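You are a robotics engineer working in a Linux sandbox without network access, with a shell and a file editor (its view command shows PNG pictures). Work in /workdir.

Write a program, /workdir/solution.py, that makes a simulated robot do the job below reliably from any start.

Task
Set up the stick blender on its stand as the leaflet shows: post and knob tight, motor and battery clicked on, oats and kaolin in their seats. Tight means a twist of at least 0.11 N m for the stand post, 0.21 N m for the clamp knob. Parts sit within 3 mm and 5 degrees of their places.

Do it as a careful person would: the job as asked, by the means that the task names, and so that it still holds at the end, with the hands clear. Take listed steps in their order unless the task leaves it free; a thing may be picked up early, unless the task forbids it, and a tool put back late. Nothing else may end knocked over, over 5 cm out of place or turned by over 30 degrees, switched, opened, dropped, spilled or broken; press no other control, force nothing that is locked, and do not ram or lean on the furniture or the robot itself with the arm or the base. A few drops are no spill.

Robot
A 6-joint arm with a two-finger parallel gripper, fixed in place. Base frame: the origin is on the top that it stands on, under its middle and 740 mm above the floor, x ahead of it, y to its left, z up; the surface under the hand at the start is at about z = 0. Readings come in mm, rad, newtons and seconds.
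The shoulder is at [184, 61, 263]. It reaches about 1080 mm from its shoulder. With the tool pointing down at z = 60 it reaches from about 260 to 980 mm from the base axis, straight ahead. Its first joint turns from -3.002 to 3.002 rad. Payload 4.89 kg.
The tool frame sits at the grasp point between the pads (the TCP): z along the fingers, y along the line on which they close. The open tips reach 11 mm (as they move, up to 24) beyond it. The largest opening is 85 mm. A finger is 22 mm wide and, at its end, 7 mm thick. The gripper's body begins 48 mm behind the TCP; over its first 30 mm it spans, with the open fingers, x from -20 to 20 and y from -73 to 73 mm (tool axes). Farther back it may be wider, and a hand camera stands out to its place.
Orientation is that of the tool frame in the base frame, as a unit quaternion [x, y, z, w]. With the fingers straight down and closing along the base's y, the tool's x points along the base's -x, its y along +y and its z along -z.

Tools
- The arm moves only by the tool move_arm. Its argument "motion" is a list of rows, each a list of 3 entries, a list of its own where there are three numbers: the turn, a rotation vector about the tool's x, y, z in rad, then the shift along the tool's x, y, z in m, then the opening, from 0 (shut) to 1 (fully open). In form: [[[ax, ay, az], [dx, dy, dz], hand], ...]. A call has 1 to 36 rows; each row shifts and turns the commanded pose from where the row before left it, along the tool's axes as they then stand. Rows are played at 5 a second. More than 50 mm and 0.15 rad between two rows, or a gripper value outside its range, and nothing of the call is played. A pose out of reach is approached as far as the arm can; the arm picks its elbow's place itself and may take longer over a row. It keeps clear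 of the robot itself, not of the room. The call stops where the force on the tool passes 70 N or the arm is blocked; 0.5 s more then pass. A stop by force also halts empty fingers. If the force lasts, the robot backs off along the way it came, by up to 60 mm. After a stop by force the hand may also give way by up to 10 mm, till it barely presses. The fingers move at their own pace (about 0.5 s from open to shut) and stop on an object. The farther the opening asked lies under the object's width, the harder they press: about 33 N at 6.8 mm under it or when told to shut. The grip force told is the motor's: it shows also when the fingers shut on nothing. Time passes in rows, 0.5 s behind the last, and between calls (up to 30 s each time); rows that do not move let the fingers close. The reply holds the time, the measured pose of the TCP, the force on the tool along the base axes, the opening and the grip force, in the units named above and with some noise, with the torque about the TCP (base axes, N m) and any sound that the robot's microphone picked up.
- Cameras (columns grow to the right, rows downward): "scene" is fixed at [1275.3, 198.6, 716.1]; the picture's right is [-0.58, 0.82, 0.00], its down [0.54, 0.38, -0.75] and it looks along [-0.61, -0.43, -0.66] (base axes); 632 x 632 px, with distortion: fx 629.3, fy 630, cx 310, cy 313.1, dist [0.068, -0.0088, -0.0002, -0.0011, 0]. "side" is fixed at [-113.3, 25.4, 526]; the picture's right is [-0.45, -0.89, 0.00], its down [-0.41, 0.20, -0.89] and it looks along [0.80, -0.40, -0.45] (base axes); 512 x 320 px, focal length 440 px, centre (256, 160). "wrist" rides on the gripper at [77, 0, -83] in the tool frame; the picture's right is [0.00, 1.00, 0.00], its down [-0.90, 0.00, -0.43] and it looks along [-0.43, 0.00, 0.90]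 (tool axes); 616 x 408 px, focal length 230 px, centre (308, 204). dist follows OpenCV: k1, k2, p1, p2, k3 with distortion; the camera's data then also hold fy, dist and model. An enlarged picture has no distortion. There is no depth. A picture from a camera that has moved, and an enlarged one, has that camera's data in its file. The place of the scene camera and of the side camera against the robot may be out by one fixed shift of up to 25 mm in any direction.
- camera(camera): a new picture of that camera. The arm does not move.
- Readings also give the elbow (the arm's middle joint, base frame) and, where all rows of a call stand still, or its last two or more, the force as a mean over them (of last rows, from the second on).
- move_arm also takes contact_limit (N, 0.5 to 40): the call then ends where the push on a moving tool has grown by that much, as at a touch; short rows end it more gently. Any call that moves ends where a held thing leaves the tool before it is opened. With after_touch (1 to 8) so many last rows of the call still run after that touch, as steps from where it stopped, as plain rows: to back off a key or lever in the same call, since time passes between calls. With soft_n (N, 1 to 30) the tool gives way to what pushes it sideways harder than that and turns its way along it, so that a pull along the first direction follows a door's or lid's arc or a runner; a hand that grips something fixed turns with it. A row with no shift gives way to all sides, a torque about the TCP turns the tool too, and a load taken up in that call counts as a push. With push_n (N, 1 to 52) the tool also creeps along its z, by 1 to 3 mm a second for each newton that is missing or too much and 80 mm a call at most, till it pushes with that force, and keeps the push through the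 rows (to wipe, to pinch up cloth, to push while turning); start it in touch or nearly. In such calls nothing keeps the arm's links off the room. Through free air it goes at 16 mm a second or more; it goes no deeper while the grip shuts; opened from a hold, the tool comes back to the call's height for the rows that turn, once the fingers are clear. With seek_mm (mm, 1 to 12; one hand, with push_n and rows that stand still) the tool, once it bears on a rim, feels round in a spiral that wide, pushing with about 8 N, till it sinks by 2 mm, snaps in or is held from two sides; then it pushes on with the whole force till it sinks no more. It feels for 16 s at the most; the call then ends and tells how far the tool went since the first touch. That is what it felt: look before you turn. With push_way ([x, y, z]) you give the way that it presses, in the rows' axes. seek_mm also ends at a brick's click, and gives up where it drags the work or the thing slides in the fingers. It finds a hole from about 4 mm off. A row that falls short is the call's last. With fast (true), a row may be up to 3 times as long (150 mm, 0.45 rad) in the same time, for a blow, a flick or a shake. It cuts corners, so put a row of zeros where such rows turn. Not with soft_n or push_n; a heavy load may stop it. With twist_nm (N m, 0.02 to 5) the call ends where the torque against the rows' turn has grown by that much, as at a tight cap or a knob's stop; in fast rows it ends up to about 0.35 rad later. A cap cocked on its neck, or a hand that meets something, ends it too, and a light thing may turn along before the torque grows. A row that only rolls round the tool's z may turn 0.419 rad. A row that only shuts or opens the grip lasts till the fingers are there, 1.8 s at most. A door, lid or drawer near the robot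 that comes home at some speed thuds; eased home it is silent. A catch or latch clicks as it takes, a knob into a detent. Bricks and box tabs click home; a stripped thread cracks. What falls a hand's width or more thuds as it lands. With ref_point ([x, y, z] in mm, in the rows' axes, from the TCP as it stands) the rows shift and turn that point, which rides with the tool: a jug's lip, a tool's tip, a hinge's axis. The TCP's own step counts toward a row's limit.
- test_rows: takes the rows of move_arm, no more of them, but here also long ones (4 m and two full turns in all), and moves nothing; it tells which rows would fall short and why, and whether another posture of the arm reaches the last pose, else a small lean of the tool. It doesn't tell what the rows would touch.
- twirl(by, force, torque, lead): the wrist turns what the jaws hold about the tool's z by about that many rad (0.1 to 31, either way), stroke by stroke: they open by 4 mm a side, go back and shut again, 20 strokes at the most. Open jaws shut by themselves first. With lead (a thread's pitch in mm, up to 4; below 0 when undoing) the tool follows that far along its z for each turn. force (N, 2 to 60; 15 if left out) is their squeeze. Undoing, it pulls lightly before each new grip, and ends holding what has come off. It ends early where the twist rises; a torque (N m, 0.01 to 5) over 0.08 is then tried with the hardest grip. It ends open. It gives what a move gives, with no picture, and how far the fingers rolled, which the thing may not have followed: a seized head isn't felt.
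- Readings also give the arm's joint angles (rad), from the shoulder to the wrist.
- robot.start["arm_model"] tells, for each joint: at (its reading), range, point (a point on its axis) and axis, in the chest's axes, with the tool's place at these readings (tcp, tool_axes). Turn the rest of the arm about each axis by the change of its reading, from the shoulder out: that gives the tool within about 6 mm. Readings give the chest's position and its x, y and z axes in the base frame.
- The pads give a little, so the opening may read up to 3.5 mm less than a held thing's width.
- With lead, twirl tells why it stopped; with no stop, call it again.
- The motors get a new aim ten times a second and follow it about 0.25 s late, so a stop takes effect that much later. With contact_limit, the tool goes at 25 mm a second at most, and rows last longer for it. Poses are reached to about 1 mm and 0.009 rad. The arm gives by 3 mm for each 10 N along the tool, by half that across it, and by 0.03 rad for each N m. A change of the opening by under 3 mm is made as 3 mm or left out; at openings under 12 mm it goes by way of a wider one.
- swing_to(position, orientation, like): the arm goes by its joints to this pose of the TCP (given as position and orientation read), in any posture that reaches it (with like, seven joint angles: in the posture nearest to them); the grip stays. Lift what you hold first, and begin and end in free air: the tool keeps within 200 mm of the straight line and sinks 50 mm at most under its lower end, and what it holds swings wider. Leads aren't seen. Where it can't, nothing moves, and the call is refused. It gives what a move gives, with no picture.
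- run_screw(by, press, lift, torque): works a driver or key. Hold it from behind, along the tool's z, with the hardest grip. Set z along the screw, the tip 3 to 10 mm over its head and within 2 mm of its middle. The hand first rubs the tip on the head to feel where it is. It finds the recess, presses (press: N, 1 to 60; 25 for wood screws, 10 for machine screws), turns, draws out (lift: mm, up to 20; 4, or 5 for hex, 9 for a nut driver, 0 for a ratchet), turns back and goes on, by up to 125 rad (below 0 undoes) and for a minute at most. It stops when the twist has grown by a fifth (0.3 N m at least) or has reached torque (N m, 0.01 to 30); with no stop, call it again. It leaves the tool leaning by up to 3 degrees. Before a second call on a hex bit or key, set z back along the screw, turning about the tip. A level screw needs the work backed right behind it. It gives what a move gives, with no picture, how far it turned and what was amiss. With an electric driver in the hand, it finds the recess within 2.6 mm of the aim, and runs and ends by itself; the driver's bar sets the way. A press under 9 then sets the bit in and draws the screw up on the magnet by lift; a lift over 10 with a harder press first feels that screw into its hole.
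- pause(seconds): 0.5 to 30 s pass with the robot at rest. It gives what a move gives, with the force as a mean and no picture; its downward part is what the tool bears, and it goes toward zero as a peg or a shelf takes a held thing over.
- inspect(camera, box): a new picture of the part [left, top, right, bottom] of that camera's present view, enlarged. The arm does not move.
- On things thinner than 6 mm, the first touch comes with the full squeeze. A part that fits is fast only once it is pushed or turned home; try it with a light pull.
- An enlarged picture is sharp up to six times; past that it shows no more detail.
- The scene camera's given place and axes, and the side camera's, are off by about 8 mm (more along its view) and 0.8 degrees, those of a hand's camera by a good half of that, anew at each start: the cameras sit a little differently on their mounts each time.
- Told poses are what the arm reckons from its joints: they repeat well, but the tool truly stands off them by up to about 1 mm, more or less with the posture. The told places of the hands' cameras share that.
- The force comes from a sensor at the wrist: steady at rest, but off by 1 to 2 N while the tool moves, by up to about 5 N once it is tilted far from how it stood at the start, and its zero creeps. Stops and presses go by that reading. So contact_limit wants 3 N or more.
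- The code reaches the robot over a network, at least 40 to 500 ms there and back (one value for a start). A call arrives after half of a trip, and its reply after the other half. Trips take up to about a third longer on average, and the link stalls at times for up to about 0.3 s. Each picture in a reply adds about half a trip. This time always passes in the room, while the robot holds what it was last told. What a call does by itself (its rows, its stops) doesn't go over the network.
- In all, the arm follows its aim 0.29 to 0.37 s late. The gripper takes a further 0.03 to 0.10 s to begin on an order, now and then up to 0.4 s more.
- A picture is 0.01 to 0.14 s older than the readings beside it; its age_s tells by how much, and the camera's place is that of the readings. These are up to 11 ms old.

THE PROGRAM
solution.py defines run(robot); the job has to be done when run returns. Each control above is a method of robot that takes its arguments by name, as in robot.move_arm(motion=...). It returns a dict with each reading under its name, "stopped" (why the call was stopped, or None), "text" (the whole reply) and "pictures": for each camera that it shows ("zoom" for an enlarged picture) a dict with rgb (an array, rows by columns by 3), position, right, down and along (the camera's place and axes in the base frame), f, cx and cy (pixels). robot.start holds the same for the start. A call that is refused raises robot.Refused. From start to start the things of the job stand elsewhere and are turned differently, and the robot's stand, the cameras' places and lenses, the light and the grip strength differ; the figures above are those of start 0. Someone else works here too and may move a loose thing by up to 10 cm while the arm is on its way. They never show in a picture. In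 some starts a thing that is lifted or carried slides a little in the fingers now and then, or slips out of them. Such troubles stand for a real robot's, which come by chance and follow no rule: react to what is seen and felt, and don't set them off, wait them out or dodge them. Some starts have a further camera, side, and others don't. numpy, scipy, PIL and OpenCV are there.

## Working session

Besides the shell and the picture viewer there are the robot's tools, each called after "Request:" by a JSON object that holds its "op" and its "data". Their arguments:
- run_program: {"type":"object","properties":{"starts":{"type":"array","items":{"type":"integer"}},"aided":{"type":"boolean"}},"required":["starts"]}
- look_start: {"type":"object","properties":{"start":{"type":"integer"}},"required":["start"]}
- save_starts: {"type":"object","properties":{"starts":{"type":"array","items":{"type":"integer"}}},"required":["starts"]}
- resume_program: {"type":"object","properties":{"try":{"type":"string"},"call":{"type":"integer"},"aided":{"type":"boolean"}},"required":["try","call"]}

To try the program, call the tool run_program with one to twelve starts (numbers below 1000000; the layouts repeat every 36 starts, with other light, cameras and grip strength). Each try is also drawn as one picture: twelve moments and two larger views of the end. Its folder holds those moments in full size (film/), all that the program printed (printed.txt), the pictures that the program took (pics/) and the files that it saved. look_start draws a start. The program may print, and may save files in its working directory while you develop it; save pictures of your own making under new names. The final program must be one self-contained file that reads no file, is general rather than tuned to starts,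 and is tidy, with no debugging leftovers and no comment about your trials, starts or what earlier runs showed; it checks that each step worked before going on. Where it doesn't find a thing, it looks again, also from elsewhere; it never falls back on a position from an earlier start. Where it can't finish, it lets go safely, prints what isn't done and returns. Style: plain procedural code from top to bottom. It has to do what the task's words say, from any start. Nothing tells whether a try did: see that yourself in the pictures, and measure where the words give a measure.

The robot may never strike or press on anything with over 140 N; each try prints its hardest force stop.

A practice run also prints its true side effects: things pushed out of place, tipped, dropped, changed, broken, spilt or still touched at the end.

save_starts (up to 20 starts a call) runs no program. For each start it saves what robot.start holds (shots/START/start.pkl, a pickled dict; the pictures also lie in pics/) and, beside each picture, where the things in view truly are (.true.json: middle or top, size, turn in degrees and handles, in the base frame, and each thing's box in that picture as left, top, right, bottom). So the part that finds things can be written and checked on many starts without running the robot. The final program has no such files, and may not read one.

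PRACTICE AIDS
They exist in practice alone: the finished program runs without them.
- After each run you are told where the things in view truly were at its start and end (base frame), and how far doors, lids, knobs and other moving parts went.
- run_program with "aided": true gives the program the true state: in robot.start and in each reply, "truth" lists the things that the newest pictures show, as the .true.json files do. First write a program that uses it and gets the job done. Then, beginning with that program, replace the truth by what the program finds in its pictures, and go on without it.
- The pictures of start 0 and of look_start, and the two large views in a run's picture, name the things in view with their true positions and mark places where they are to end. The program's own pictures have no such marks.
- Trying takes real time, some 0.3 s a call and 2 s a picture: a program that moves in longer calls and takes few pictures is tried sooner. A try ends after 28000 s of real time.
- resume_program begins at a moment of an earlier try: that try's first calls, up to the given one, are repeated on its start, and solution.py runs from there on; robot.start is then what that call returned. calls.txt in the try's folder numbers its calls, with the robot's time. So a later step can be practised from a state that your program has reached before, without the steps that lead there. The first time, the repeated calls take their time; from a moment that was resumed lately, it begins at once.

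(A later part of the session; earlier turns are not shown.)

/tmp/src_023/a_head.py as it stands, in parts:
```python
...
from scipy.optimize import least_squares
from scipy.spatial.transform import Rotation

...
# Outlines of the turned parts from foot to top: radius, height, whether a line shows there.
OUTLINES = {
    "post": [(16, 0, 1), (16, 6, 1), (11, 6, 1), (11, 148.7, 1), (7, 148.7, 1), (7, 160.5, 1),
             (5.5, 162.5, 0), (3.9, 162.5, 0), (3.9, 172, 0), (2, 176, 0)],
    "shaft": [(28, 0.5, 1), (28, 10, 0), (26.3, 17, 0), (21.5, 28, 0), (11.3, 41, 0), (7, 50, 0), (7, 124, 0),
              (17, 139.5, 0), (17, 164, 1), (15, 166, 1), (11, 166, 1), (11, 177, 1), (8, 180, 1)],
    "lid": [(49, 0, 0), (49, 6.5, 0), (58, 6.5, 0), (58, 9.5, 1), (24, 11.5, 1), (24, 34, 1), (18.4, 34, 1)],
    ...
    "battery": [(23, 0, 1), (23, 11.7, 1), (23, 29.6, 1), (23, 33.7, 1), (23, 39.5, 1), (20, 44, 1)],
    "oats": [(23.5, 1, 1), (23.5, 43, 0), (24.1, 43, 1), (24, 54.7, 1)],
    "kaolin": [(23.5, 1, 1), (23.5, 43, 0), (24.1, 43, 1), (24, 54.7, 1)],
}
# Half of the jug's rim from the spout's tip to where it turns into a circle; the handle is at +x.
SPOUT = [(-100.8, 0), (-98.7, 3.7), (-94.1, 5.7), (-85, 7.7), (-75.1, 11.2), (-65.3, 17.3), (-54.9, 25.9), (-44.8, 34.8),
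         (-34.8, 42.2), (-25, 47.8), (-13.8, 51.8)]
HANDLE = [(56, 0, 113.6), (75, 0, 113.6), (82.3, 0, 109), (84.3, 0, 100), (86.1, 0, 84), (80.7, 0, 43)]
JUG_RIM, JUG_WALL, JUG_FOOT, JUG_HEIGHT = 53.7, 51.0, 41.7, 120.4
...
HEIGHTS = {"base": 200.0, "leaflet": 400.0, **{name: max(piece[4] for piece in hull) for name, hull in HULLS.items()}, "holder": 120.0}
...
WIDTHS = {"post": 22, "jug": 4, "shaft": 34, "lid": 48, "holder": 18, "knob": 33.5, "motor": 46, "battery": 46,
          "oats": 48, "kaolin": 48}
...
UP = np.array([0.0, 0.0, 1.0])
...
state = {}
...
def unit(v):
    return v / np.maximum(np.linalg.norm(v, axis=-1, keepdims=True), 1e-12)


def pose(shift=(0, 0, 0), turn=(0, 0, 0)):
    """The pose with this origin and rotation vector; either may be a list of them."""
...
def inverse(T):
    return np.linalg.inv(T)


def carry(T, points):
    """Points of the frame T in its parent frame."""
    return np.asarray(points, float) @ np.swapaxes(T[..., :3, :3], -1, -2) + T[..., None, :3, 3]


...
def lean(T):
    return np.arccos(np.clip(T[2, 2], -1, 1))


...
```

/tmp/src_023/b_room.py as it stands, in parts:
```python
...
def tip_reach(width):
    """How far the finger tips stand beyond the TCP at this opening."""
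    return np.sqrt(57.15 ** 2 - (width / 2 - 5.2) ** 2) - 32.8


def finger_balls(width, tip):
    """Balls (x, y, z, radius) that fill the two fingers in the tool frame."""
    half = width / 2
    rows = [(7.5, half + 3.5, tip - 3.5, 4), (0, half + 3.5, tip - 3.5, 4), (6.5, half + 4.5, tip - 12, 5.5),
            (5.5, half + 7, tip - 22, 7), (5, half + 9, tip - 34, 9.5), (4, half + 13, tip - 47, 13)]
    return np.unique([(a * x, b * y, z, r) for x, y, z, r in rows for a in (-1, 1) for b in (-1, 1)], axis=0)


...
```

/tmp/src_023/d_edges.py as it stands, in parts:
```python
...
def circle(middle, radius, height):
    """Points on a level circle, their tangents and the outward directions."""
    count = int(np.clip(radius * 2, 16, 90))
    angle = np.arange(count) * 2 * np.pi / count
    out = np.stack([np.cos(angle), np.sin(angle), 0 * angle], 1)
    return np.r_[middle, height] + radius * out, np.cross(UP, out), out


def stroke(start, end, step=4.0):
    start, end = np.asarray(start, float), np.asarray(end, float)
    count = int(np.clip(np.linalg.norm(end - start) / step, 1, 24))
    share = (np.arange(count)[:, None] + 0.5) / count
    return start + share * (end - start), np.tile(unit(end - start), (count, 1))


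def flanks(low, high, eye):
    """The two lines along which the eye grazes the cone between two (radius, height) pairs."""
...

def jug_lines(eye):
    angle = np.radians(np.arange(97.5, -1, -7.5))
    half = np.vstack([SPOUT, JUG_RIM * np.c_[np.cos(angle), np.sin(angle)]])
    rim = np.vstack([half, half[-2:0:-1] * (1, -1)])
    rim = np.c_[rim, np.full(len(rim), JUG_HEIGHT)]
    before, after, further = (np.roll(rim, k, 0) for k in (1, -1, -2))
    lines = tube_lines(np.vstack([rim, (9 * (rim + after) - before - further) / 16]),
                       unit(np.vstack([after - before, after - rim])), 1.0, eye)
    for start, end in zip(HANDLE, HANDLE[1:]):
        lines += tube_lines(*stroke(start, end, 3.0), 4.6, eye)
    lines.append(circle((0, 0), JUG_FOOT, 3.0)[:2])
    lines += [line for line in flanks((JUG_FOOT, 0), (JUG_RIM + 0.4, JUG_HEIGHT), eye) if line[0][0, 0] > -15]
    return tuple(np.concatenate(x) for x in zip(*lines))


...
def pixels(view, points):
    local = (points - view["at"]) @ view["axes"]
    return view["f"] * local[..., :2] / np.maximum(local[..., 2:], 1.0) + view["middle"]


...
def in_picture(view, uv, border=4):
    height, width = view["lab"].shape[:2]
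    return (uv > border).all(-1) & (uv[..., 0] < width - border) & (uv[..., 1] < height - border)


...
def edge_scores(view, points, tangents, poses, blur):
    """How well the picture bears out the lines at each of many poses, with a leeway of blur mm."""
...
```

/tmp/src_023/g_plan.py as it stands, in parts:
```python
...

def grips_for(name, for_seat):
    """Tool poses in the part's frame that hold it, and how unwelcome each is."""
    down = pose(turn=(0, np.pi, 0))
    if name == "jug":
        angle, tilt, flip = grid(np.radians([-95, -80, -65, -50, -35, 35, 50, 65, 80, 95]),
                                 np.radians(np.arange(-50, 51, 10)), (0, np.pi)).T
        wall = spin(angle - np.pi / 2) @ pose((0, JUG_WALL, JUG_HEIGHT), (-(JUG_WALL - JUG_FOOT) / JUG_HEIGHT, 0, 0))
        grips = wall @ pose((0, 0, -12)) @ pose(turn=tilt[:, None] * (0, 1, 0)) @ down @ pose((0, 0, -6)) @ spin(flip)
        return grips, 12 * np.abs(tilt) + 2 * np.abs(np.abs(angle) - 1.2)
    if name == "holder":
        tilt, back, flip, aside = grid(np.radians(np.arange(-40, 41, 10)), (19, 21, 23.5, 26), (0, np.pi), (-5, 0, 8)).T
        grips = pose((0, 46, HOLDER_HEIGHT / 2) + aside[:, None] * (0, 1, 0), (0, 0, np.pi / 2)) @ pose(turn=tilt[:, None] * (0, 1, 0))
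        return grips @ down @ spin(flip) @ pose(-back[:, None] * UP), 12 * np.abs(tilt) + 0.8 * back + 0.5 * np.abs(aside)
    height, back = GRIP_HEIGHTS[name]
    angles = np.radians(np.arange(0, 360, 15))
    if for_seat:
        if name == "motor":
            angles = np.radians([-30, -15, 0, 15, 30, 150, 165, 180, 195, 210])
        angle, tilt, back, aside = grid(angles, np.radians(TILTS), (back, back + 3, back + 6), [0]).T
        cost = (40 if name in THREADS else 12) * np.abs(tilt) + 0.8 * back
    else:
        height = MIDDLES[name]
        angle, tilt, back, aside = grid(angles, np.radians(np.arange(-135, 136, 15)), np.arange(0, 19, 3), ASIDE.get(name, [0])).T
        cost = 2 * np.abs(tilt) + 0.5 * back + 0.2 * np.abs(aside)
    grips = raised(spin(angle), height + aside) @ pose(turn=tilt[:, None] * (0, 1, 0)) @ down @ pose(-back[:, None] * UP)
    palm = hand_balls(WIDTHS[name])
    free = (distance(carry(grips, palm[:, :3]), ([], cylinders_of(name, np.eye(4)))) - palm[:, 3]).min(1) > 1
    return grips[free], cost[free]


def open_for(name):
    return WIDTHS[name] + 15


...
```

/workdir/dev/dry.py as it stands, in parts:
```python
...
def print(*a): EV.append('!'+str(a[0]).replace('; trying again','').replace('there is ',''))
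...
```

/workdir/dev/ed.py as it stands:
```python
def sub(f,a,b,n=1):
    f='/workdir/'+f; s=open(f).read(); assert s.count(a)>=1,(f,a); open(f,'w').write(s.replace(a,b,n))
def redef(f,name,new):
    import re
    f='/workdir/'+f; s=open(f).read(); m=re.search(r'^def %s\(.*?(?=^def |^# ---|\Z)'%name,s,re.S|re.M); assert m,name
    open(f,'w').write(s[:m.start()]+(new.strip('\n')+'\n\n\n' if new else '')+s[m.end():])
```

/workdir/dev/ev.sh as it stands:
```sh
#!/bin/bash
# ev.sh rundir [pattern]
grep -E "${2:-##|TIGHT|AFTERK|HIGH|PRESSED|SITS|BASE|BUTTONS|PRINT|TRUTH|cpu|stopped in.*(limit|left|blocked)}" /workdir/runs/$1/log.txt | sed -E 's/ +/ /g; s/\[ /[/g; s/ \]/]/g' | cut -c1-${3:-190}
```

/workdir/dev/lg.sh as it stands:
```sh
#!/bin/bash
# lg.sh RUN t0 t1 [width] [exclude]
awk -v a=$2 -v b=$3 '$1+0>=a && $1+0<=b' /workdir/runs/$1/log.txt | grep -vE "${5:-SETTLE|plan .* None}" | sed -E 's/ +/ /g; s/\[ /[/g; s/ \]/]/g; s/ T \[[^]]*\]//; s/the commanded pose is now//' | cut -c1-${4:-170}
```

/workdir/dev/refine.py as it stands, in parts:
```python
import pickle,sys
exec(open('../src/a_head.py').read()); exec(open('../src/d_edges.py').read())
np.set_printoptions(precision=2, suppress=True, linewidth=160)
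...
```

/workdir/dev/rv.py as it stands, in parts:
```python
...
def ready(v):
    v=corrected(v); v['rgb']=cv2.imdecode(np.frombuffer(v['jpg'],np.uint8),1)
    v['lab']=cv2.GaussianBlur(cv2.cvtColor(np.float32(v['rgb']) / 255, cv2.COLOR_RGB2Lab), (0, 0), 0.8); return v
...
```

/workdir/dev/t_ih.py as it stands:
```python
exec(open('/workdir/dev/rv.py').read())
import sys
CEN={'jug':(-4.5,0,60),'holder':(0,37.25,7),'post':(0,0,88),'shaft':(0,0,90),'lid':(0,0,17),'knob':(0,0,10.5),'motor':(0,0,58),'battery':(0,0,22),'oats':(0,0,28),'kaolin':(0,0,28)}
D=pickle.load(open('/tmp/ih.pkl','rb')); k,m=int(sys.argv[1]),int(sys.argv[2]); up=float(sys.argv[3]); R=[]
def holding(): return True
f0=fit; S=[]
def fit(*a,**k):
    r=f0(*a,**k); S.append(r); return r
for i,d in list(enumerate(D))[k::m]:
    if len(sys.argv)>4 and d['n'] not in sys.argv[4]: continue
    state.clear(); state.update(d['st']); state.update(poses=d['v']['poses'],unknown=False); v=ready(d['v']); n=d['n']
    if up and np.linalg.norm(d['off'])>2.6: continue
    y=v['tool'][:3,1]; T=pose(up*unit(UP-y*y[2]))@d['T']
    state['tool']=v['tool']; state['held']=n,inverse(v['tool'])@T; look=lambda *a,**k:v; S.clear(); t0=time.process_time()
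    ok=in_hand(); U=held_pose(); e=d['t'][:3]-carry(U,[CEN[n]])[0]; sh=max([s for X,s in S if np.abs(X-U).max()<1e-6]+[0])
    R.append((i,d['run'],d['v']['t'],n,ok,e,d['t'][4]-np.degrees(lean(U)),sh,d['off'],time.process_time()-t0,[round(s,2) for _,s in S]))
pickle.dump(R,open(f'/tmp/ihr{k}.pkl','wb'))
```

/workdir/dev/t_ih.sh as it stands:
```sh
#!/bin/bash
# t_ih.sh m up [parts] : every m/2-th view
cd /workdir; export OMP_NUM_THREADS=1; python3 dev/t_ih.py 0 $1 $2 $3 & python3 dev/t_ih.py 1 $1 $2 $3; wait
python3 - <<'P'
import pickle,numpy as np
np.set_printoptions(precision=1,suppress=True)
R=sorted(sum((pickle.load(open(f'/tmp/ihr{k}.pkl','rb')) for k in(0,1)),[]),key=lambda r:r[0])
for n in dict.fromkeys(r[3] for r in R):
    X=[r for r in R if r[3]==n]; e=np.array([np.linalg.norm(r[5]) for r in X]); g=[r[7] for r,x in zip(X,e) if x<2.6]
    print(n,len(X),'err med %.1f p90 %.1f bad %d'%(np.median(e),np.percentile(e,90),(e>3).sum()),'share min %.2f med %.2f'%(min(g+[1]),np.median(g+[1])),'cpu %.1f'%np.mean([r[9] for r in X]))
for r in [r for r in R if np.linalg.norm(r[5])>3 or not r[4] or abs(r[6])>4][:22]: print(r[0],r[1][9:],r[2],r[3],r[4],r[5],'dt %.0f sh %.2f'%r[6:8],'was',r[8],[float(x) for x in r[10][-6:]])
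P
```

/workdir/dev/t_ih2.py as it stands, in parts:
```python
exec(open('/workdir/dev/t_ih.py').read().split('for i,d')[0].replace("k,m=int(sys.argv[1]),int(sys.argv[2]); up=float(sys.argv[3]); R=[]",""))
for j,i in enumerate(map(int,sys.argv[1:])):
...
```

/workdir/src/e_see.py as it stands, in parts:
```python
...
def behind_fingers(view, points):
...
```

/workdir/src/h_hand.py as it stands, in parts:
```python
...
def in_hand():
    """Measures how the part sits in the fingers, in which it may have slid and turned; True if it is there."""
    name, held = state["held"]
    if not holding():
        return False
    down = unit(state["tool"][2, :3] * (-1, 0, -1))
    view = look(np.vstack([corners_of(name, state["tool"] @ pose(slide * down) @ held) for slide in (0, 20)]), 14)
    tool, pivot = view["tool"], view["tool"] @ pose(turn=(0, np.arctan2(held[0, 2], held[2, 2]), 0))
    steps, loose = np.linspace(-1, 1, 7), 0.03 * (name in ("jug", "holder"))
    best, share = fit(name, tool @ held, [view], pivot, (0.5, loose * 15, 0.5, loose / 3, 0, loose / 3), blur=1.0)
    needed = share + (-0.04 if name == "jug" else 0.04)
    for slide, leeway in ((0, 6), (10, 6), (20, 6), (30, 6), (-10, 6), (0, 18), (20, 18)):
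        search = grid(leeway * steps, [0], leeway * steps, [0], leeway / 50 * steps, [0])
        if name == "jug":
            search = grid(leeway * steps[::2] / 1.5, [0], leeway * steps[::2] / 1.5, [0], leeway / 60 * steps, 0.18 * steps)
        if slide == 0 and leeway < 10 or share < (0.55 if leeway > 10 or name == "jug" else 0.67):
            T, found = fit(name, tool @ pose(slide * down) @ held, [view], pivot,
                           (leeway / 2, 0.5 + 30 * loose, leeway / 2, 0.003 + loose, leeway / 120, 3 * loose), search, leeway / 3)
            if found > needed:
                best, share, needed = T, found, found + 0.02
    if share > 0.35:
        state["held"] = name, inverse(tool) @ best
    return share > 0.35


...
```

View /tmp/m.png

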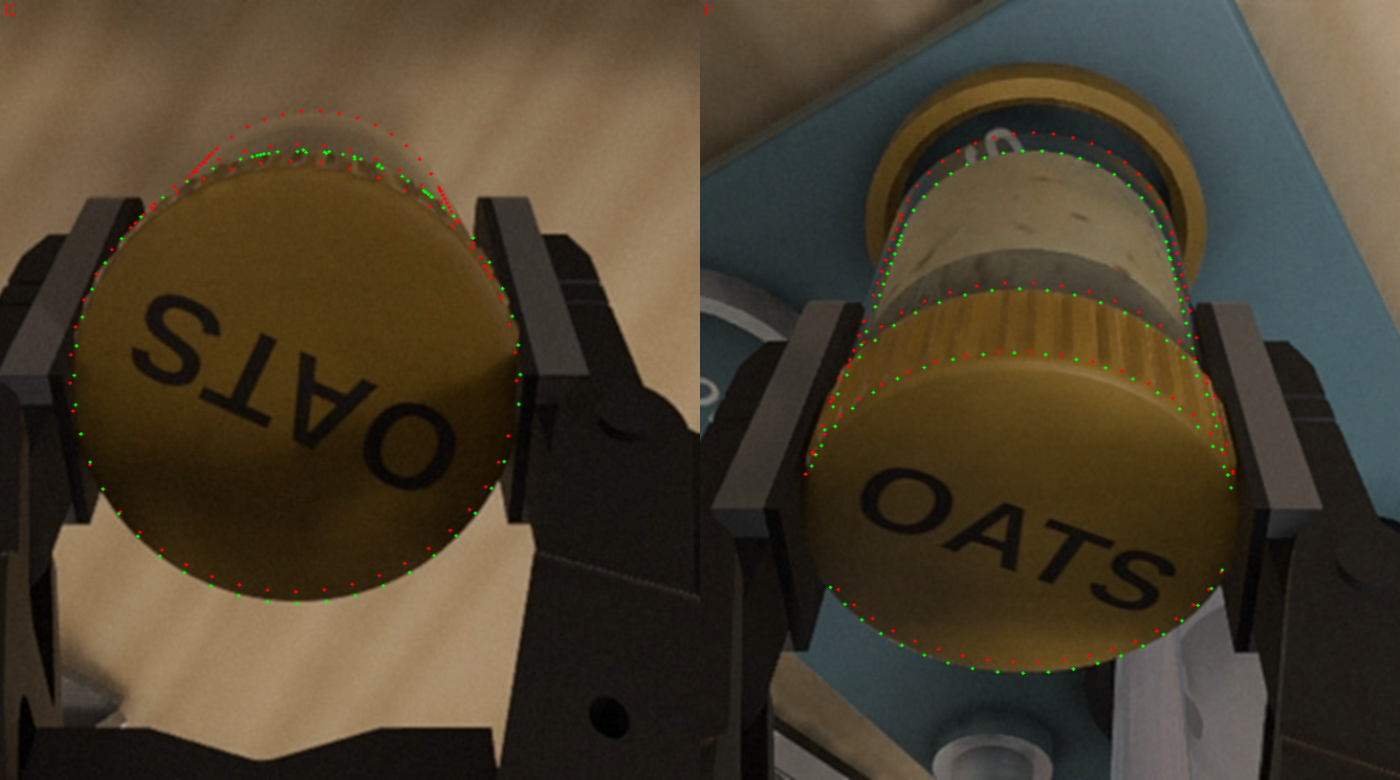

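```bash
cd /workdir; cat > dev/t_jar.py <<'E'
exec(open('/workdir/dev/t_ih.py').read().split('for i,d')[0].replace("k,m=int(sys.argv[1]),int(sys.argv[2]); up=float(sys.argv[3]); R=[]",""))
for n in('oats','kaolin'):
    X=[]
    for d in D:
        if d['n']==n and np.linalg.norm(d['off'])<1.6 and d['t'][4]==0 and lean(d['T'])<0.015:
            state.clear(); state.update(d['st']); state.update(poses=d['v']['poses'],unknown=False); v=ready(d['v'])
            OUTLINES[n]=[(24.1,43,1),(24,54.7,1)]; T=f0(n,d['T'],[v],d['T'],(1,1,1,0,0,0),blur=1.)[0]; X.append((v,T))
    print(n,len(X))
    def sc(fn):
        s=[]
        for v,T in X:
            eye=carry(inverse(T),[v['at']])[0]; p,t=fn(eye)
            if len(p)==0: continue
            P=carry(T,p); keep=in_picture(v,pixels(v,P))&~behind_fingers(v,P)
            ray=p+(eye-p)*((43-p[:,2:])/(eye[2]-p[:,2:])); keep&=np.hypot(ray[:,0],ray[:,1])>25
            if keep.sum()>3: s.append(edge_scores(v,p[keep],t[keep],T[None],0.3)[0]/keep.sum())
        return np.mean(s)
    def near_arc(r,z):
        def fn(eye): p,t,o=circle((0,0),r,z); k=o@unit(eye*(1,1,0))>0.3; return p[k],t[k]
        return fn
    def fl(r):
        def fn(eye):
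            L=flanks((r,4),(r,28),eye); return tuple(np.concatenate(x) for x in zip(*L)) if L else ([],[])
        return fn
    rs=np.arange(20,24.6,0.5); print('flank',rs,np.array([sc(fl(r)) for r in rs]))
    for r in (21.5,22,23.5):
        zs=np.arange(-2,8,1.); print('foot',r,np.array([sc(near_arc(r,z)) for z in zs]))
    zs=np.arange(22,42,1.); print('top',zs[0],np.array([sc(near_arc(21.8,z)) for z in zs]))
E
python3 dev/t_jar.py
```

```text
oats 22
flank [20.  20.5 21.  21.5 22.  22.5 23.  23.5 24.  24.5] [0.16 0.17 0.17 0.19 0.29 0.36 0.34 0.31 0.37 0.31]
foot 21.5 [0.19 0.2  0.21 0.29 0.37 0.36 0.26 0.16 0.13 0.12]
foot 22 [0.2  0.18 0.18 0.19 0.27 0.37 0.38 0.3  0.22 0.17]
foot 23.5 [0.25 0.28 0.31 0.27 0.2  0.18 0.19 0.21 0.25 0.28]
top 22.0 [0.1  0.1  0.1  0.11 0.11 0.11 0.11 0.13 0.25 0.44 0.31 0.16 0.16 0.16 0.15 0.14 0.13 0.12  nan  nan]
kaolin 27
flank [20.  20.5 21.  21.5 22.  22.5 23.  23.5 24.  24.5] [0.16 0.19 0.19 0.21 0.31 0.31 0.32 0.33 0.37 0.29]
foot 21.5 [0.18 0.18 0.2  0.25 0.33 0.35 0.28 0.19 0.15 0.13]
foot 22 [0.19 0.17 0.18 0.18 0.22 0.31 0.37 0.33 0.25 0.19]
foot 23.5 [0.25 0.28 0.3  0.27 0.21 0.2  0.2  0.2  0.23 0.28]
top 22.0 [0.11 0.11 0.1  0.1  0.1  0.1  0.11 0.14 0.24 0.39 0.31 0.15 0.15 0.15 0.14 0.13 0.13  nan  nan  nan]
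numpy/_core/fromnumeric.py:3860: RuntimeWarning: Mean of empty slice.
  return _methods._mean(a, axis=axis, dtype=dtype,
numpy/_core/_methods.py:144: RuntimeWarning: invalid value encountered in scalar divide
  ret = ret.dtype.type(ret / rcount)
```

```bash
cd /workdir; python3 - <<'E'
exec(open('dev/ed.py').read())
sub('src/a_head.py','''    "oats": [(23.5, 1, 1), (23.5, 43, 0), (24.1, 43, 1), (24, 54.7, 1)],
    "kaolin": [(23.5, 1, 1), (23.5, 43, 0), (24.1, 43, 1), (24, 54.7, 1)],
''','''    "oats": JAR, "kaolin": JAR,
''')
sub('src/a_head.py','''OUTLINES = {''','''# Through a jar's glass its filling shows.
JAR = [(23.9, 0.5, 1), (22.3, 1.2, 0), (22.3, 4.1, 1), (22.3, 31.5, 1), (22.3, 43, 0), (24.1, 43, 1), (24, 54.7, 1)]
OUTLINES = {''')
E
timeout 580 dev/t_ih.sh 2 0 oats,kaolin;  timeout 580 dev/t_ih.sh 6 17
```

```text
oats 45 err med 0.9 p90 1.8 bad 2 share min 0.63 med 0.71 cpu 1.3
kaolin 39 err med 1.0 p90 1.6 bad 1 share min 0.62 med 0.72 cpu 0.9
41 11 1783.8 kaolin True [ 1.4 -1.6 -9.5] dt -2 sh 0.62 was [ 1.8 -2.4 -3.5] [0.55, 0.58, 0.54, 0.5, 0.52, 0.62]
196 9 1673.5 oats True [-2.7 -2.1 -0. ] dt -9 sh 0.71 was [-0.5 -0.8 -0.5] [0.66, 0.71]
197 9 1682.0 oats True [-1.9  2.7  1.1] dt 4 sh 0.74 was [-1.4  1.9  0.7] [0.7, 0.74]
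post 19 err med 0.7 p90 1.3 bad 0 share min 0.68 med 0.75 cpu 1.3
shaft 11 err med 0.6 p90 1.2 bad 0 share min 0.73 med 0.78 cpu 1.3
holder 18 err med 0.8 p90 1.2 bad 0 share min 0.60 med 0.67 cpu 2.5
knob 11 err med 1.2 p90 1.6 bad 1 share min 0.60 med 0.63 cpu 2.3
battery 5 err med 1.0 p90 2.0 bad 0 share min 0.58 med 0.70 cpu 2.7
oats 9 err med 0.9 p90 1.9 bad 1 share min 0.64 med 0.71 cpu 1.8
kaolin 14 err med 1.0 p90 1.6 bad 0 share min 0.66 med 0.74 cpu 1.5
jug 12 err med 1.4 p90 2.8 bad 1 share min 0.53 med 0.64 cpu 4.4
motor 26 err med 1.1 p90 1.9 bad 0 share min 0.64 med 0.72 cpu 1.8
lid 3 err med 1.1 p90 1.5 bad 0 share min 0.78 med 0.80 cpu 1.7
72 16 719.4 jug True [-0.7  0.1 -3.3] dt 1 sh 0.65 was [ 1.5 -0.2 -1.1] [0.33, 0.42, 0.42, 0.65, 0.65]
222 18 695.0 knob True [ 1.5  0.2 -3.1] dt -16 sh 0.59 was [0.2 0.7 0. ] [0.33, 0.59, 0.61, 0.6, 0.61, 0.41]
229 18 1150.5 battery True [ 1.  -0.8 -0.9] dt -5 sh 0.58 was [0.2 0.4 0.2] [0.36, 0.55, 0.58, 0.58, 0.57, 0.49]
258 19 1106.1 oats True [-1.7  2.9 -0.9] dt -11 sh 0.68 was [ 0.3  0.5 -0.7] [0.46, 0.53, 0.68]
```

```bash
cd /workdir; python3 - <<'E'
exec(open('dev/ed.py').read())
f='src/h_hand.py'
sub(f,'''    needed = share + (-0.04 if name == "jug" else 0.04)
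''','''    merit = share + (-0.08 if name == "jug" else 0.02)
''')
sub(f,'''            if found > needed:
                best, share, needed = T, found, found + 0.02
''','''            change = inverse(tool @ held) @ T
            doubt = 0.003 * np.linalg.norm(carry(change, [(0, 0, HEIGHTS[name] / 2)]) - HEIGHTS[name] / 2 * UP) + 0.3 * lean(change)
            if found - doubt > merit:
                best, share, merit = T, found, found - doubt
''')
E
timeout 590 dev/t_ih.sh 2 0
```

```text
post 67 err med 0.8 p90 1.6 bad 0 share min 0.56 med 0.75 cpu 0.8
jug 43 err med 1.1 p90 1.7 bad 0 share min 0.55 med 0.65 cpu 1.4
shaft 40 err med 0.8 p90 1.4 bad 0 share min 0.68 med 0.77 cpu 0.7
lid 36 err med 1.2 p90 1.7 bad 0 share min 0.75 med 0.79 cpu 0.7
holder 37 err med 0.9 p90 1.3 bad 0 share min 0.56 med 0.67 cpu 1.7
knob 32 err med 0.7 p90 1.6 bad 0 share min 0.56 med 0.61 cpu 1.9
motor 81 err med 1.2 p90 2.0 bad 0 share min 0.65 med 0.73 cpu 0.9
battery 27 err med 0.9 p90 1.6 bad 0 share min 0.67 med 0.73 cpu 0.7
oats 45 err med 0.9 p90 1.8 bad 1 share min 0.63 med 0.71 cpu 1.2
kaolin 39 err med 1.0 p90 1.5 bad 1 share min 0.66 med 0.73 cpu 0.7
41 11 1783.8 kaolin True [ 1.4 -1.6 -9.5] dt -2 sh 0.62 was [ 1.8 -2.4 -3.5] [0.55, 0.58, 0.54, 0.5, 0.52, 0.62]
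197 9 1682.0 oats True [-1.9  2.7  1.1] dt 4 sh 0.74 was [-1.4  1.9  0.7] [0.7, 0.74]
```

```bash
cd /workdir; dev/lg.sh 023_start48 430 600 150 "SETTLE|plan .* None|set_opening|move<settle|go_to_see"
```

```text
 432.7 fit on_table base share 0.87 at [765.83 -321.09 0.] moved [-0.33 0.09 0.] turn [0. 0. -0.16]
 432.7 fit measure post share 0.81 at [822.18 -382.59 15.9] moved [-0.4 -0.3 -0.1] turn [-0.12 -0.11 -0.]
 432.7 SITS post True [0.4 0.31 -0.1] [0.19 -0.06 120.] pose [822.18 -382.59 15.9] truth [822. -383. 104. 122. 0.]
 432.7 SITS post True [0.4 0.31 -0.1] [0.19 -0.06 120.] pose [822.18 -382.59 15.9] truth [822. -383. 104. 122. 0.]
 432.7 ## do_step jug
 432.7 plan jug pick [1037.1 -380.76 112.28] [0.69 -0.34 -0.64] place [780.83 -271.33 128.28] [0.49 0.59 -0.64] 0.09
 443.2 travel<approach [985.1 -355.4 159.7] F [-1.31, -0.85, -0.18] w 18.70 
 443.2 fit fit jug share 0.65 at [1021.76 -429. 0.] moved [-0.01 0.01 0.] turn [0. 0. -0.59]
 443.2 fit on_table jug share 0.65 at [1021.76 -429. 0.] moved [-0.53 0.12 0.] turn [0. 0. 0.45]
 446.2 move<approach [984.4 -355.5 160.] F [-2.0, -0.8, -0.8] w 18.70 
 448.8 move<approach [1004.5 -364.7 142.7] F [-0.8, -1.0, 0.7] w 18.70 stopped in row 8: the force on the tool changed by as much as was asked; th 
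 448.8 TRUTH jug [1023. -434. 60. 103. 0.] -> [1029. -435. 60. 105. 0.]
 450.3 move<approach [983.6 -355.6 159.1] F [-0.9, -0.6, -0.2] w 18.70 
 450.3 ## search_for jug
 468.9 confirm jug up sure 2.31 at [1027.84 -430.47 0.] yaw 105 from [1024.76 -429. 0.] share/col 0.69 0.86
 468.9 plan jug pick [1040.47 -381.5 112.28] [0.7 -0.3 -0.64] place [780.83 -271.33 128.28] [0.49 0.59 -0.64] 0.10
 484.9 travel<approach [986.9 -358.2 160.2] F [-1.11, -1.19, 0.58] w 18.70 
 484.9 fit fit jug share 0.65 at [1027.03 -430.19 0.] moved [0.01 -0. 0.] turn [0. 0. -0.58]
 484.9 fit on_table jug share 0.65 at [1027.03 -430.19 0.] moved [-0.81 0.28 0.] turn [0. 0. 0.46]
 487.9 move<approach [985.7 -357.7 160.3] F [-1.4, -1.5, -0.8] w 18.70 
 487.9 TRUTH jug [1029. -435. 60. 105. 0.] -> [1032. -436. 61. 107. 1.]
 490.4 move<approach [1005.9 -366.9 142.9] F [-0.8, -1.3, 0.8] w 18.70 stopped in row 8: the force on the tool changed by as much as was asked; th 
 492.0 move<approach [986.1 -358.2 159.2] F [-1.2, -1.0, -1.0] w 18.70 
 492.0 ## search_for jug
 511.1 confirm jug up sure 2.27 at [1031.91 -430.4 0.] yaw 108 from [1033.03 -427.19 0.] share/col 0.68 0.82
 511.1 plan jug pick [1041.97 -380.83 112.28] [0.72 -0.27 -0.64] place [780.83 -271.33 128.28] [0.49 0.59 -0.64] 0.07
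 526.8 travel<approach [988.7 -360.8 160.6] F [-1.06, -1.15, -0.39] w 19.20 
 526.8 fit fit jug share 0.64 at [1031.33 -430.4 0.] moved [-0.02 0.01 0.] turn [0. 0. 0.01]
 526.8 fit on_table jug share 0.64 at [1031.33 -430.4 0.] moved [-0.58 -0. 0.] turn [0. 0. 0.17]
 529.8 move<approach [987.6 -361.4 160.7] F [-1.5, -1.4, -0.8] w 19.20 
 533.1 move<approach [1018.7 -372.2 132.7] F [-0.45, -1.34, 0.64] w 19.20 
 533.1 fit fit jug share 0.61 at [1031.46 -430.13 0.] moved [-0. -0. 0.] turn [0. 0. -0.01]
 533.1 fit on_table jug share 0.61 at [1031.46 -430.13 0.] moved [0.12 0.27 0.] turn [0. 0. -0.22]
 541.8 TRUTH jug [1032. -436. 61. 107. 1.] -> [1034. -432. 60. 112. 0.]
 543.4 move<grasp [1021.7 -372.5 128.7] F [-1.2, -1.1, -0.9] w 19.20 stopped in row 4: the force on the tool changed by as much as was asked; th 
 545.3 move<grasp [987.4 -360.8 161.2] F [-0.4, -1.9, -1.2] w 19.20 
 545.3 PRINT the hand met something on its way to the jug; trying again
 545.3 ## recover jug
 547.2 recover<h [987.4 -360.6 161.2] F [-0.52, -1.95, -1.24] w 19.20 
 547.2 plan jug pick [1041.56 -380.57 112.28] [0.72 -0.27 -0.64] place [780.83 -271.33 128.28] [0.49 0.59 -0.64] 0.08
 550.8 travel<approach [987.4 -360.6 160.1] F [-0.45, -1.74, -0.87] w 19.20 
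 550.8 fit fit jug share 0.63 at [1031.7 -427.63 0.] moved [-0.04 0.02 0.] turn [0. 0. 0.03]
 550.8 fit on_table jug share 0.63 at [1031.7 -427.63 0.] moved [0.25 2.5 0.] turn [0. 0. 3.49]
 553.9 move<approach [984.1 -360.8 160.6] F [-1.0, -1.2, -0.2] w 19.20 
 557.1 move<approach [1015.5 -370.3 132.4] F [-1.32, -1.43, 1.01] w 19.20 
 557.1 fit fit jug share 0.54 at [1031.73 -427.36 0.] moved [-0.01 0.05 0.] turn [0. 0. 0.65]
 557.1 fit on_table jug share 0.54 at [1031.73 -427.36 0.] moved [0.02 0.26 0.] turn [0. 0. -0.26]
 567.1 move<grasp [1019.2 -370.7 130.5] F [-1.3, -1.4, -0.7] w 19.20 stopped in row 3: the force on the tool changed by as much as was asked; th 
 569.0 move<grasp [983.7 -359.9 159.9] F [-1.1, -1.2, 0.1] w 19.20 
 569.0 PRINT the hand met something on its way to the jug; trying again
 569.0 ## recover jug
 570.9 recover<h [983.8 -359.9 160.] F [-1.19, -1.21, 0.0] w 19.20 
 570.9 plan jug pick [1039.75 -377.43 113.02] [0.61 -0.21 -0.76] place [781.22 -270.7 129.02] [0.43 0.48 -0.76] 0.04
 574.5 travel<approach [993.7 -361.9 170.2] F [-0.62, -1.39, -0.87] w 19.20 
 574.5 fit fit jug share 0.65 at [1032.31 -425.28 0.] moved [-0. 0. 0.] turn [0. 0. -0.]
 574.5 fit on_table jug share 0.65 at [1032.31 -425.28 0.] moved [0.58 2.09 0.] turn [0. 0. 3.1]
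 577.3 move<approach [990.3 -361.8 171.3] F [-0.7, -1.2, -1.1] w 19.20 
 580.6 move<approach [1017.8 -369.5 137.5] F [-0.89, -1.24, -0.27] w 19.20 
 580.6 fit fit jug share 0.61 at [1032.19 -425.41 0.] moved [-0.01 0. 0.] turn [0. 0. 0.58]
 580.6 fit on_table jug share 0.61 at [1032.19 -425.41 0.] moved [-0.11 -0.13 0.] turn [0. 0. 0.04]
 586.7 move<grasp [1037.2 -375.1 112.7] F [-1.43, -1.22, -0.63] w 19.20 
 588.5 TRUTH jug [1034. -432. 60. 112. 0.] -> [1034. -429. 60. 114. 0.]
 593.5 move<grasp [1037.2 -374.9 153.2] F [-0.88, -1.28, -1.05] w 7.70 
 593.5 fit in_hand jug share 0.45 at [1032.19 -424.46 39.38] moved [0.72 0.99 -0.14] turn [0.59 -0.05 0.7]
 593.5 fit fit jug share 0.58 at [1031.4 -421.88 40.8] moved [-0. -0. 0.] turn [0.01 0.01 -0.59]
 593.5 fit in_hand jug share 0.58 at [1031.4 -421.88 40.8] moved [-0.07 3.56 1.28] turn [0.6 -1. -0.08]
```

```bash
cd /workdir; python3 - <<'E'
exec(open('dev/ed.py').read())
f='src/g_plan.py'
sub(f,'''        return grips, 12 * np.abs(tilt) + 2 * np.abs(np.abs(angle) - 1.2)
''','''        gaps = gaps_to_jug(grips)
        return grips[gaps > 3], (12 * np.abs(tilt) + 2 * np.abs(np.abs(angle) - 1.2) + 2 * np.maximum(6 - gaps, 0))[gaps > 3]
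''')
sub(f,'''def grips_for(''','''def gaps_to_jug(grips):
    """The least gap between the open fingers, on their way in to each grip, and the jug's rim and handle."""
    handle = np.vstack([stroke(start, end, 3.0)[0] for start, end in zip(HANDLE, HANDLE[1:])])
    fingers = finger_balls(open_for("jug"), tip_reach(open_for("jug")))
    way = carry(grips[:, None] @ pose(-np.arange(0, 50, 3)[:, None] * UP), fingers[:, :3])
    rim = jug_rim()
    rim = np.vstack([stroke(start, end, 1.5)[0] for start, end in zip(rim, np.roll(rim, 1, 0))])
    return (np.minimum(KDTree(rim).query(way)[0] - 2, KDTree(handle).query(way)[0] - 6) - fingers[:, 3]).min((1, 2))


def grips_for(''')
sub('src/a_head.py','from scipy.spatial.transform','from scipy.spatial import KDTree\nfrom scipy.spatial.transform')
sub('src/d_edges.py','''def jug_lines(eye):
    angle = np.radians(np.arange(97.5, -1, -7.5))
    half = np.vstack([SPOUT, JUG_RIM * np.c_[np.cos(angle), np.sin(angle)]])
    rim = np.vstack([half, half[-2:0:-1] * (1, -1)])
    rim = np.c_[rim, np.full(len(rim), JUG_HEIGHT)]
''','''def jug_rim():
    angle = np.radians(np.arange(97.5, -1, -7.5))
    half = np.vstack([SPOUT, JUG_RIM * np.c_[np.cos(angle), np.sin(angle)]])
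    rim = np.vstack([half, half[-2:0:-1] * (1, -1)])
    return np.c_[rim, np.full(len(rim), JUG_HEIGHT)]


def jug_lines(eye):
    rim = jug_rim()
''')
E
cat > /tmp/t.py <<'E'
exec(open('/workdir/dev/rv.py').read())
G=[]; g0=gaps_to_jug
def gaps_to_jug(g): G.append(g0(g)); return G[-1]
t=time.time(); grips_for('jug',True); print(time.time()-t); print(G[0][::2].reshape(10,11).round(1))
E
python3 /tmp/t.py; grep -h "plan jug pick" runs/02[13]*/log.txt | sed -E 's/.*pick \[[^]]*\] \[([^]]*)\].*/\1/' | awk '{print $3}' | sort | uniq -c | tr '\n' ' '
```

```text
0.08031368255615234
[[0.2 4.  4.  3.9 4.  4.2 4.  4.  4.  4.  1.6]
 [0.2 4.  4.  3.9 4.  4.2 4.  4.  4.  3.9 0.7]
 [0.2 4.  4.  3.9 4.  4.2 4.  4.  4.  4.  0.1]
 [0.2 4.  4.  3.9 4.  4.2 4.  4.  4.  4.  0.3]
 [0.2 4.  4.  3.9 4.  4.2 4.  4.  4.  4.  0.3]
 [0.3 4.  4.  4.  4.  4.2 4.  3.9 4.  4.  0.2]
 [0.3 4.  4.  4.  4.  4.2 4.  3.9 4.  4.  0.2]
 [0.1 4.  4.  4.  4.  4.2 4.  3.9 4.  4.  0.2]
 [0.7 3.9 4.  4.  4.  4.2 4.  3.9 4.  4.  0.2]
 [1.6 4.  4.  4.  4.  4.2 4.  3.9 4.  4.  0.2]]
      5 -0.64       3 -0.76       1 -0.86       2 -0.94       1 -0.98      16 -1. 
```

```bash
cd /workdir; python3 - <<'E'
exec(open('dev/ed.py').read())
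sub('src/g_plan.py','return WIDTHS[name] + 15','return WIDTHS[name] + (24 if name == "jug" else 15)')
sub('src/g_plan.py','2 * np.maximum(6 - gaps, 0))','np.maximum(8 - gaps, 0))')
E
python3 /tmp/t.py; dev/lg.sh 023_start52 655 700 150 "SETTLE|plan .* None|set_opening|move<settle|go_to_see"; echo; dev/lg.sh 023_start52 1140 1215 170 "SETTLE|plan .* None|set_opening|move<settle"
```

```text
0.10299801826477051
[[2.6 7.6 8.4 8.5 8.5 8.7 8.5 8.5 8.5 8.3 5. ]
 [2.6 7.6 8.4 8.5 8.5 8.7 8.5 8.5 8.5 7.5 3.5]
 [2.6 7.6 8.4 8.5 8.5 8.7 8.5 8.5 8.5 7.5 2.7]
 [2.6 7.6 8.4 8.5 8.5 8.7 8.5 8.5 8.5 7.5 2.5]
 [2.6 7.6 8.4 8.5 8.5 8.7 8.5 8.5 8.5 7.5 2.6]
 [2.6 7.5 8.5 8.5 8.5 8.7 8.5 8.5 8.4 7.6 2.6]
 [2.5 7.5 8.5 8.5 8.5 8.7 8.5 8.5 8.4 7.6 2.6]
 [2.7 7.5 8.5 8.5 8.5 8.7 8.5 8.5 8.4 7.6 2.6]
 [3.5 7.5 8.5 8.5 8.5 8.7 8.5 8.5 8.4 7.6 2.6]
 [5.  8.3 8.5 8.5 8.5 8.7 8.5 8.5 8.4 7.6 2.6]]
 661.2 move<grasp [1018.2 -333.7 112.8] F [-0.22, -0.08, 2.39] w 18.80 
 666.8 move<grasp [1018.9 -333.9 152.9] F [0.14, -0.23, 1.37] w 7.90 
 666.8 fit in_hand jug share 0.42 at [1047.48 -372.89 38.9] moved [-0.7 1.85 0.32] turn [0.08 0.06 0.08]
 666.8 fit fit jug share 0.67 at [1046.74 -371.94 39.64] moved [-0. 0. 0.01] turn [0. -0.01 -0.01]
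 666.8 fit in_hand jug share 0.67 at [1046.74 -371.94 39.64] moved [-1.45 2.8 1.06] turn [1.12 -0.28 -0.2]
 666.8 ## set_down
 674.1 travel<set_down [692.9 107.8 152.2] F [1.77, -0.6, 2.34] w 6.80 
 674.1 fit in_hand jug share 0.29 at [698.75 58.79 40.23] moved [-0.41 -0.36 0.42] turn [0.07 -0.04 -0.47]
 674.1 fit fit jug share 0.42 at [710.34 61.05 43.1] moved [-0.04 0.08 0.12] turn [0.23 -0.08 0.21]
 674.1 fit in_hand jug share 0.42 at [710.34 61.05 43.1] moved [11.18 1.9 3.29] turn [1.34 -3.28 1.32]
 676.5 move<lower [689.3 109.8 148.9] F [1.4, -0.5, 2.8] w 6.80 
 679.4 move<lower [688.6 109.3 116.1] F [1.6, -0.4, 3.5] w 6.80 stopped in row 9: the force on the tool changed by as much as was asked; th 
 679.4 fit in_hand jug share 0.41 at [698.97 59.9 7.34] moved [0.19 0.08 -0.07] turn [-0.02 -0. -0.03]
 679.4 fit fit jug share 0.54 at [701.64 59.33 4.98] moved [-0. -0. 0.] turn [-0.01 0.01 -0.]
 679.4 fit in_hand jug share 0.54 at [701.64 59.33 4.98] moved [2.86 -0.49 -2.43] turn [-0.35 -3.09 -0.07]
 679.4 HIGH jug 5.28
 682.4 move<set_down [688.5 109.3 155.7] F [1.2, -0.8, 1.9] w 6.80 
 682.4 PRINT the jug met something on its way to the table; trying again
 682.4 ## recover jug
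 684.1 recover<h [688.5 109.3 155.5] F [1.13, -0.71, 2.02] w 6.80 
 684.1 fit in_hand jug share 0.54 at [701.79 59.27 44.36] moved [0.03 0. -0.03] turn [0. -0. -0.01]
 684.1 fit fit jug share 0.59 at [702.95 59.15 42.53] moved [-0. -0.03 -0.] turn [0.01 -0. 0.05]
 684.1 fit in_hand jug share 0.59 at [702.95 59.15 42.53] moved [1.19 -0.12 -1.86] turn [0.11 0.12 0.36]
 684.1 ## set_down
 687.2 travel<set_down [691.1 109.4 154.4] F [1.38, -0.55, 1.84] w 6.80 
 687.2 fit in_hand jug share 0.58 at [700.3 60.08 40.47] moved [0.06 0.05 -0.01] turn [-0.01 -0.01 -0.08]
 687.2 fit fit jug share 0.58 at [700.33 60.11 40.49] moved [-0. 0.01 0.01] turn [0.02 -0.01 0.02]
 687.2 fit in_hand jug share 0.58 at [700.33 60.11 40.49] moved [0.09 0.08 0.01] turn [0.02 -0.05 -0.05]
 689.4 move<lower [691.1 109.4 154.3] F [1.4, -0.5, 1.9] w 6.80 
 692.0 move<lower [691.5 109.6 120.5] F [1.0, -0.5, 2.5] w 6.80 
 699.6 move<lower [690.2 109.1 115.2] F [0.9, -0.4, 3.7] w 6.80 stopped in row 7: the force on the tool changed by as much as was asked; th 
 699.6 HIGH jug 1.56

1153.4 screw_on<put_on [808. -376.9 206.1] F [0.13, -0.26, 0.36] w 48.80 fingers rolled: 16.005 | strokes: 7
1155.5 screw_on<put_on [807.7 -377.1 206.4] F [-0.1, -0.3, 0.7] w 45.60 
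1161.0 TRUTH shaft [814. -292. 110. 165. 0.] -> [809. -292. 110. 164. 0.]
1161.0 TRUTH lid [814. -293. 147. 0. 0.] -> [810. -292. 147. 0. 0.]
1161.0 TRUTH holder [812. -330. 171. 176. 0.] -> [809. -329. 171. 178. 0.]
1196.7 screw_on<put_on [807.8 -377.2 204.9] F [-0.15, -0.7, 0.48] w 48.80 the twist at the wrist rose to the torque asked for fingers rolled: 5.376 | strokes: 4
1199.9 screw_on<put_on [807.9 -377.3 205.6] F [0.2, -0.6, 0.6] w 45.60 
1212.0 move<tighten [807.8 -377. 205.9] F [1.18, -2.48, 0.53] w 32.40 
1212.0 TRUTH shaft [809. -292. 110. 164. 0.] -> [812. -293. 111. 164. 2.]
1213.4 move<tighten [808. -377.2 205.9] F [-0.46, -0.72, 0.33] w 32.90 
1214.8 move<tighten [808. -377.2 205.9] F [-0.7, -0.47, 0.56] w 32.90 
```

```bash
cd /workdir; dev/lg.sh 023_start52 1150 1250 200 "XXX" | grep -v "set_opening<tighten"; dev/ev.sh 023_start52 "AFTERK|TIGHT|SITS (knob|holder|motor)" 220
```

```text
1153.4 screw_on<put_on [808. -376.9 206.1] F [0.13, -0.26, 0.36] w 48.80 fingers rolled: 16.005 | strokes: 7
1154.5 set_opening<screw_on [808. -376.8 206.1] F [-0.05, -0.34, 0.44] w 45.60 
1155.5 screw_on<put_on [807.7 -377.1 206.4] F [-0.1, -0.3, 0.7] w 45.60 
1156.9 move<settle [807.5 -377.1 206.3] F [-0.15, -0.19, 0.6] w 45.60 
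1158.3 move<settle [808.4 -376.6 206.3] F [-0.32, -0.27, 0.94] w 45.60 
1159.6 move<settle [808.4 -376.7 206.3] F [-0.36, -0.31, 0.98] w 45.60 
1161.0 move<settle [807.9 -378.3 205.3] F [-0.18, -0.32, 0.84] w 45.60 
1161.0 SETTLE left [-1.22 0.3 0.8] [-1.12 1.66 3.63] aim [-0.74 0.22 0.6] [0. -0. 0.]
1161.0 TRUTH shaft [814. -292. 110. 165. 0.] -> [809. -292. 110. 164. 0.]
1161.0 TRUTH lid [814. -293. 147. 0. 0.] -> [810. -292. 147. 0. 0.]
1161.0 TRUTH holder [812. -330. 171. 176. 0.] -> [809. -329. 171. 178. 0.]
1196.7 screw_on<put_on [807.8 -377.2 204.9] F [-0.15, -0.7, 0.48] w 48.80 the twist at the wrist rose to the torque asked for fingers rolled: 5.376 | strokes: 4
1197.9 set_opening<screw_on [807.8 -377.2 204.9] F [-0.15, -0.65, 0.54] w 45.60 
1199.9 screw_on<put_on [807.9 -377.3 205.6] F [0.2, -0.6, 0.6] w 45.60 
1201.2 move<settle [807.8 -377.4 205.6] F [0.32, -0.52, 0.56] w 45.60 
1202.6 move<settle [807.8 -377.3 205.6] F [0.3, -0.5, 0.57] w 45.60 
1204.0 move<settle [808.9 -377. 205.8] F [0.18, -0.36, 0.62] w 45.60 
1205.4 move<settle [807.4 -376.5 205.4] F [0.29, -0.41, 0.44] w 45.60 
1205.4 SETTLE left [0.43 0.76 0.3] [4.3 -1.22 4.37] aim [0.07 0.6 -0.1] [-0. 0. -0.]
1212.0 move<tighten [807.8 -377. 205.9] F [1.18, -2.48, 0.53] w 32.40 
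1212.0 TRUTH shaft [809. -292. 110. 164. 0.] -> [812. -293. 111. 164. 2.]
1213.4 move<tighten [808. -377.2 205.9] F [-0.46, -0.72, 0.33] w 32.90 
1214.8 move<tighten [808. -377.2 205.9] F [-0.7, -0.47, 0.56] w 32.90 
1216.2 move<tighten [807.9 -377.1 205.9] F [0.39, -1.49, 0.39] w 32.90 
1216.2 TIGHT knob True truth [808. -377. 104. 116. 0.] [811. -330. 171. 175. 0.]
1217.8 set_opening<let_go [807.9 -377. 205.7] F [0.12, -0.67, 0.56] w 48.40 
1219.9 move<let_go [807.9 -377.1 280.5] F [-0.31, -0.22, 0.54] w 48.40 
1221.3 set_opening<open_wide [807.9 -377.1 280.4] F [-0.15, -0.22, 0.44] w 85.20 
1225.6 travel<go_to_see [847.1 -267.5 349.7] F [1.22, -2.29, 0.6] w 85.20 
1225.6 fit on_table base share 0.54 at [754.26 -312.96 0.] moved [-0.49 0.27 0.] turn [0. 0. -0.03]
1225.6 fit measure knob share 0.67 at [808.94 -377.4 177.2] moved [0.86 -0.35 -1.3] turn [-0.24 -0.42 0.]
1225.6 fit measure shaft share 0.74 at [814.32 -291.45 19.81] moved [0.23 -0.47 -0.92] turn [0. 0. 0.]
1225.6 fit measure holder share 0.72 at [815.01 -291.53 163.27] moved [0.51 0.33 -1.4] turn [-0. 0. -0.08]
1225.6 SITS knob True [-0.88 0.29 -1.3] [0.61 -0.04 135.] pose [808.94 -377.4 177.2] truth [808. -377. 189. -92. 0.]
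1225.6 AFTERKNOB [('holder', array([-1.02, -0.8])), ('shaft', array([-0.33, -0.83]))]
1225.6 SITS knob True [-0.88 0.29 -1.3] [0.61 -0.04 135.] pose [808.94 -377.4 177.2] truth [808. -377. 189. -92. 0.]
1225.6 ## do_step motor
1225.6 plan motor None 0.00
1225.6 plan motor pick [897.94 -62.4 25.6] [0.18 0.47 -0.87] place [600. -122.6 49.5] [0. 0.87 -0.5] 1.88
1225.6 plan motor pick [600. -120. 82.] [0. -0. -1.] place [814.5 -292.06 268.] [0. -0. -1.] 0.39
1235.3 set_opening<approach [847.1 -267.5 349.7] F [1.22, -2.19, 0.41] w 61.20 
1240.8 travel<approach [885.6 -97.7 90.] F [-0.7, 0.23, 0.41] w 61.20 
1240.8 fit on_table motor share 0.61 at [916.08 -17.03 23.] moved [0.41 -0.85 0.] turn [-0. 0. -0.14]
1243.8 move<approach [886. -98.8 90.2] F [-0.8, 0.9, 0.8] w 61.20 
1246.8 move<approach [893.9 -78.2 52.4] F [-1.22, 0.37, 0.72] w 61.20 
1246.8 fit on_table motor share 0.50 at [915.68 -16.86 23.] moved [-0.4 0.17 0.] turn [-0. 0. 0.28]
1249.5 move<settle [893.9 -78.2 52.4] F [-1.28, 0.31, 0.73] w 61.20 
 624.5 TIGHT post True truth [808. -377. 104. 116. 0.] [533. -290. 7. 92. 0.]
 955.5 SITS holder True [-0.53 -0.44 0.46] [-0.28 -0.19 -0.12] pose [814.5 -291.86 164.66] truth [812. -330. 171. 176. 0.]
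 955.5 SITS holder True [-0.53 -0.44 0.46] [-0.28 -0.19 -0.12] pose [814.5 -291.86 164.66] truth [812. -330. 171. 176. 0.]
1216.2 TIGHT knob True truth [808. -377. 104. 116. 0.] [811. -330. 171. 175. 0.]
1225.6 SITS knob True [-0.88 0.29 -1.3] [0.61 -0.04 135.] pose [808.94 -377.4 177.2] truth [808. -377. 189. -92. 0.]
1225.6 AFTERKNOB [('holder', array([-1.02, -0.8])), ('shaft', array([-0.33, -0.83]))]
1225.6 SITS knob True [-0.88 0.29 -1.3] [0.61 -0.04 135.] pose [808.94 -377.4 177.2] truth [808. -377. 189. -92. 0.]
1364.1 SITS motor True [0.13 0.55 -0.3] [0.23 -0.21 0.] pose [813.4 -292.09 185.7] truth [814. -292. 244. 178. 0.]
1364.1 SITS motor True [0.13 0.55 -0.3] [0.23 -0.21 0.] pose [813.4 -292.09 185.7] truth [814. -292. 244. 178. 0.]
1567.3 SITS holder True [-1.02 -0.8 -0.93] [-0.28 -0.19 -0.2] pose [815.01 -291.53 163.27] truth [811. -330. 171. 176. 0.]
1567.3 SITS knob True [-0.88 0.29 -1.3] [0.61 -0.04 135.] pose [808.94 -377.4 177.2] truth [808. -377. 189. -92. 0.]
1567.3 SITS motor True [0.13 0.55 -0.3] [0.23 -0.21 0.] pose [813.4 -292.09 185.7] truth [814. -292. 244. 178. 0.]
```

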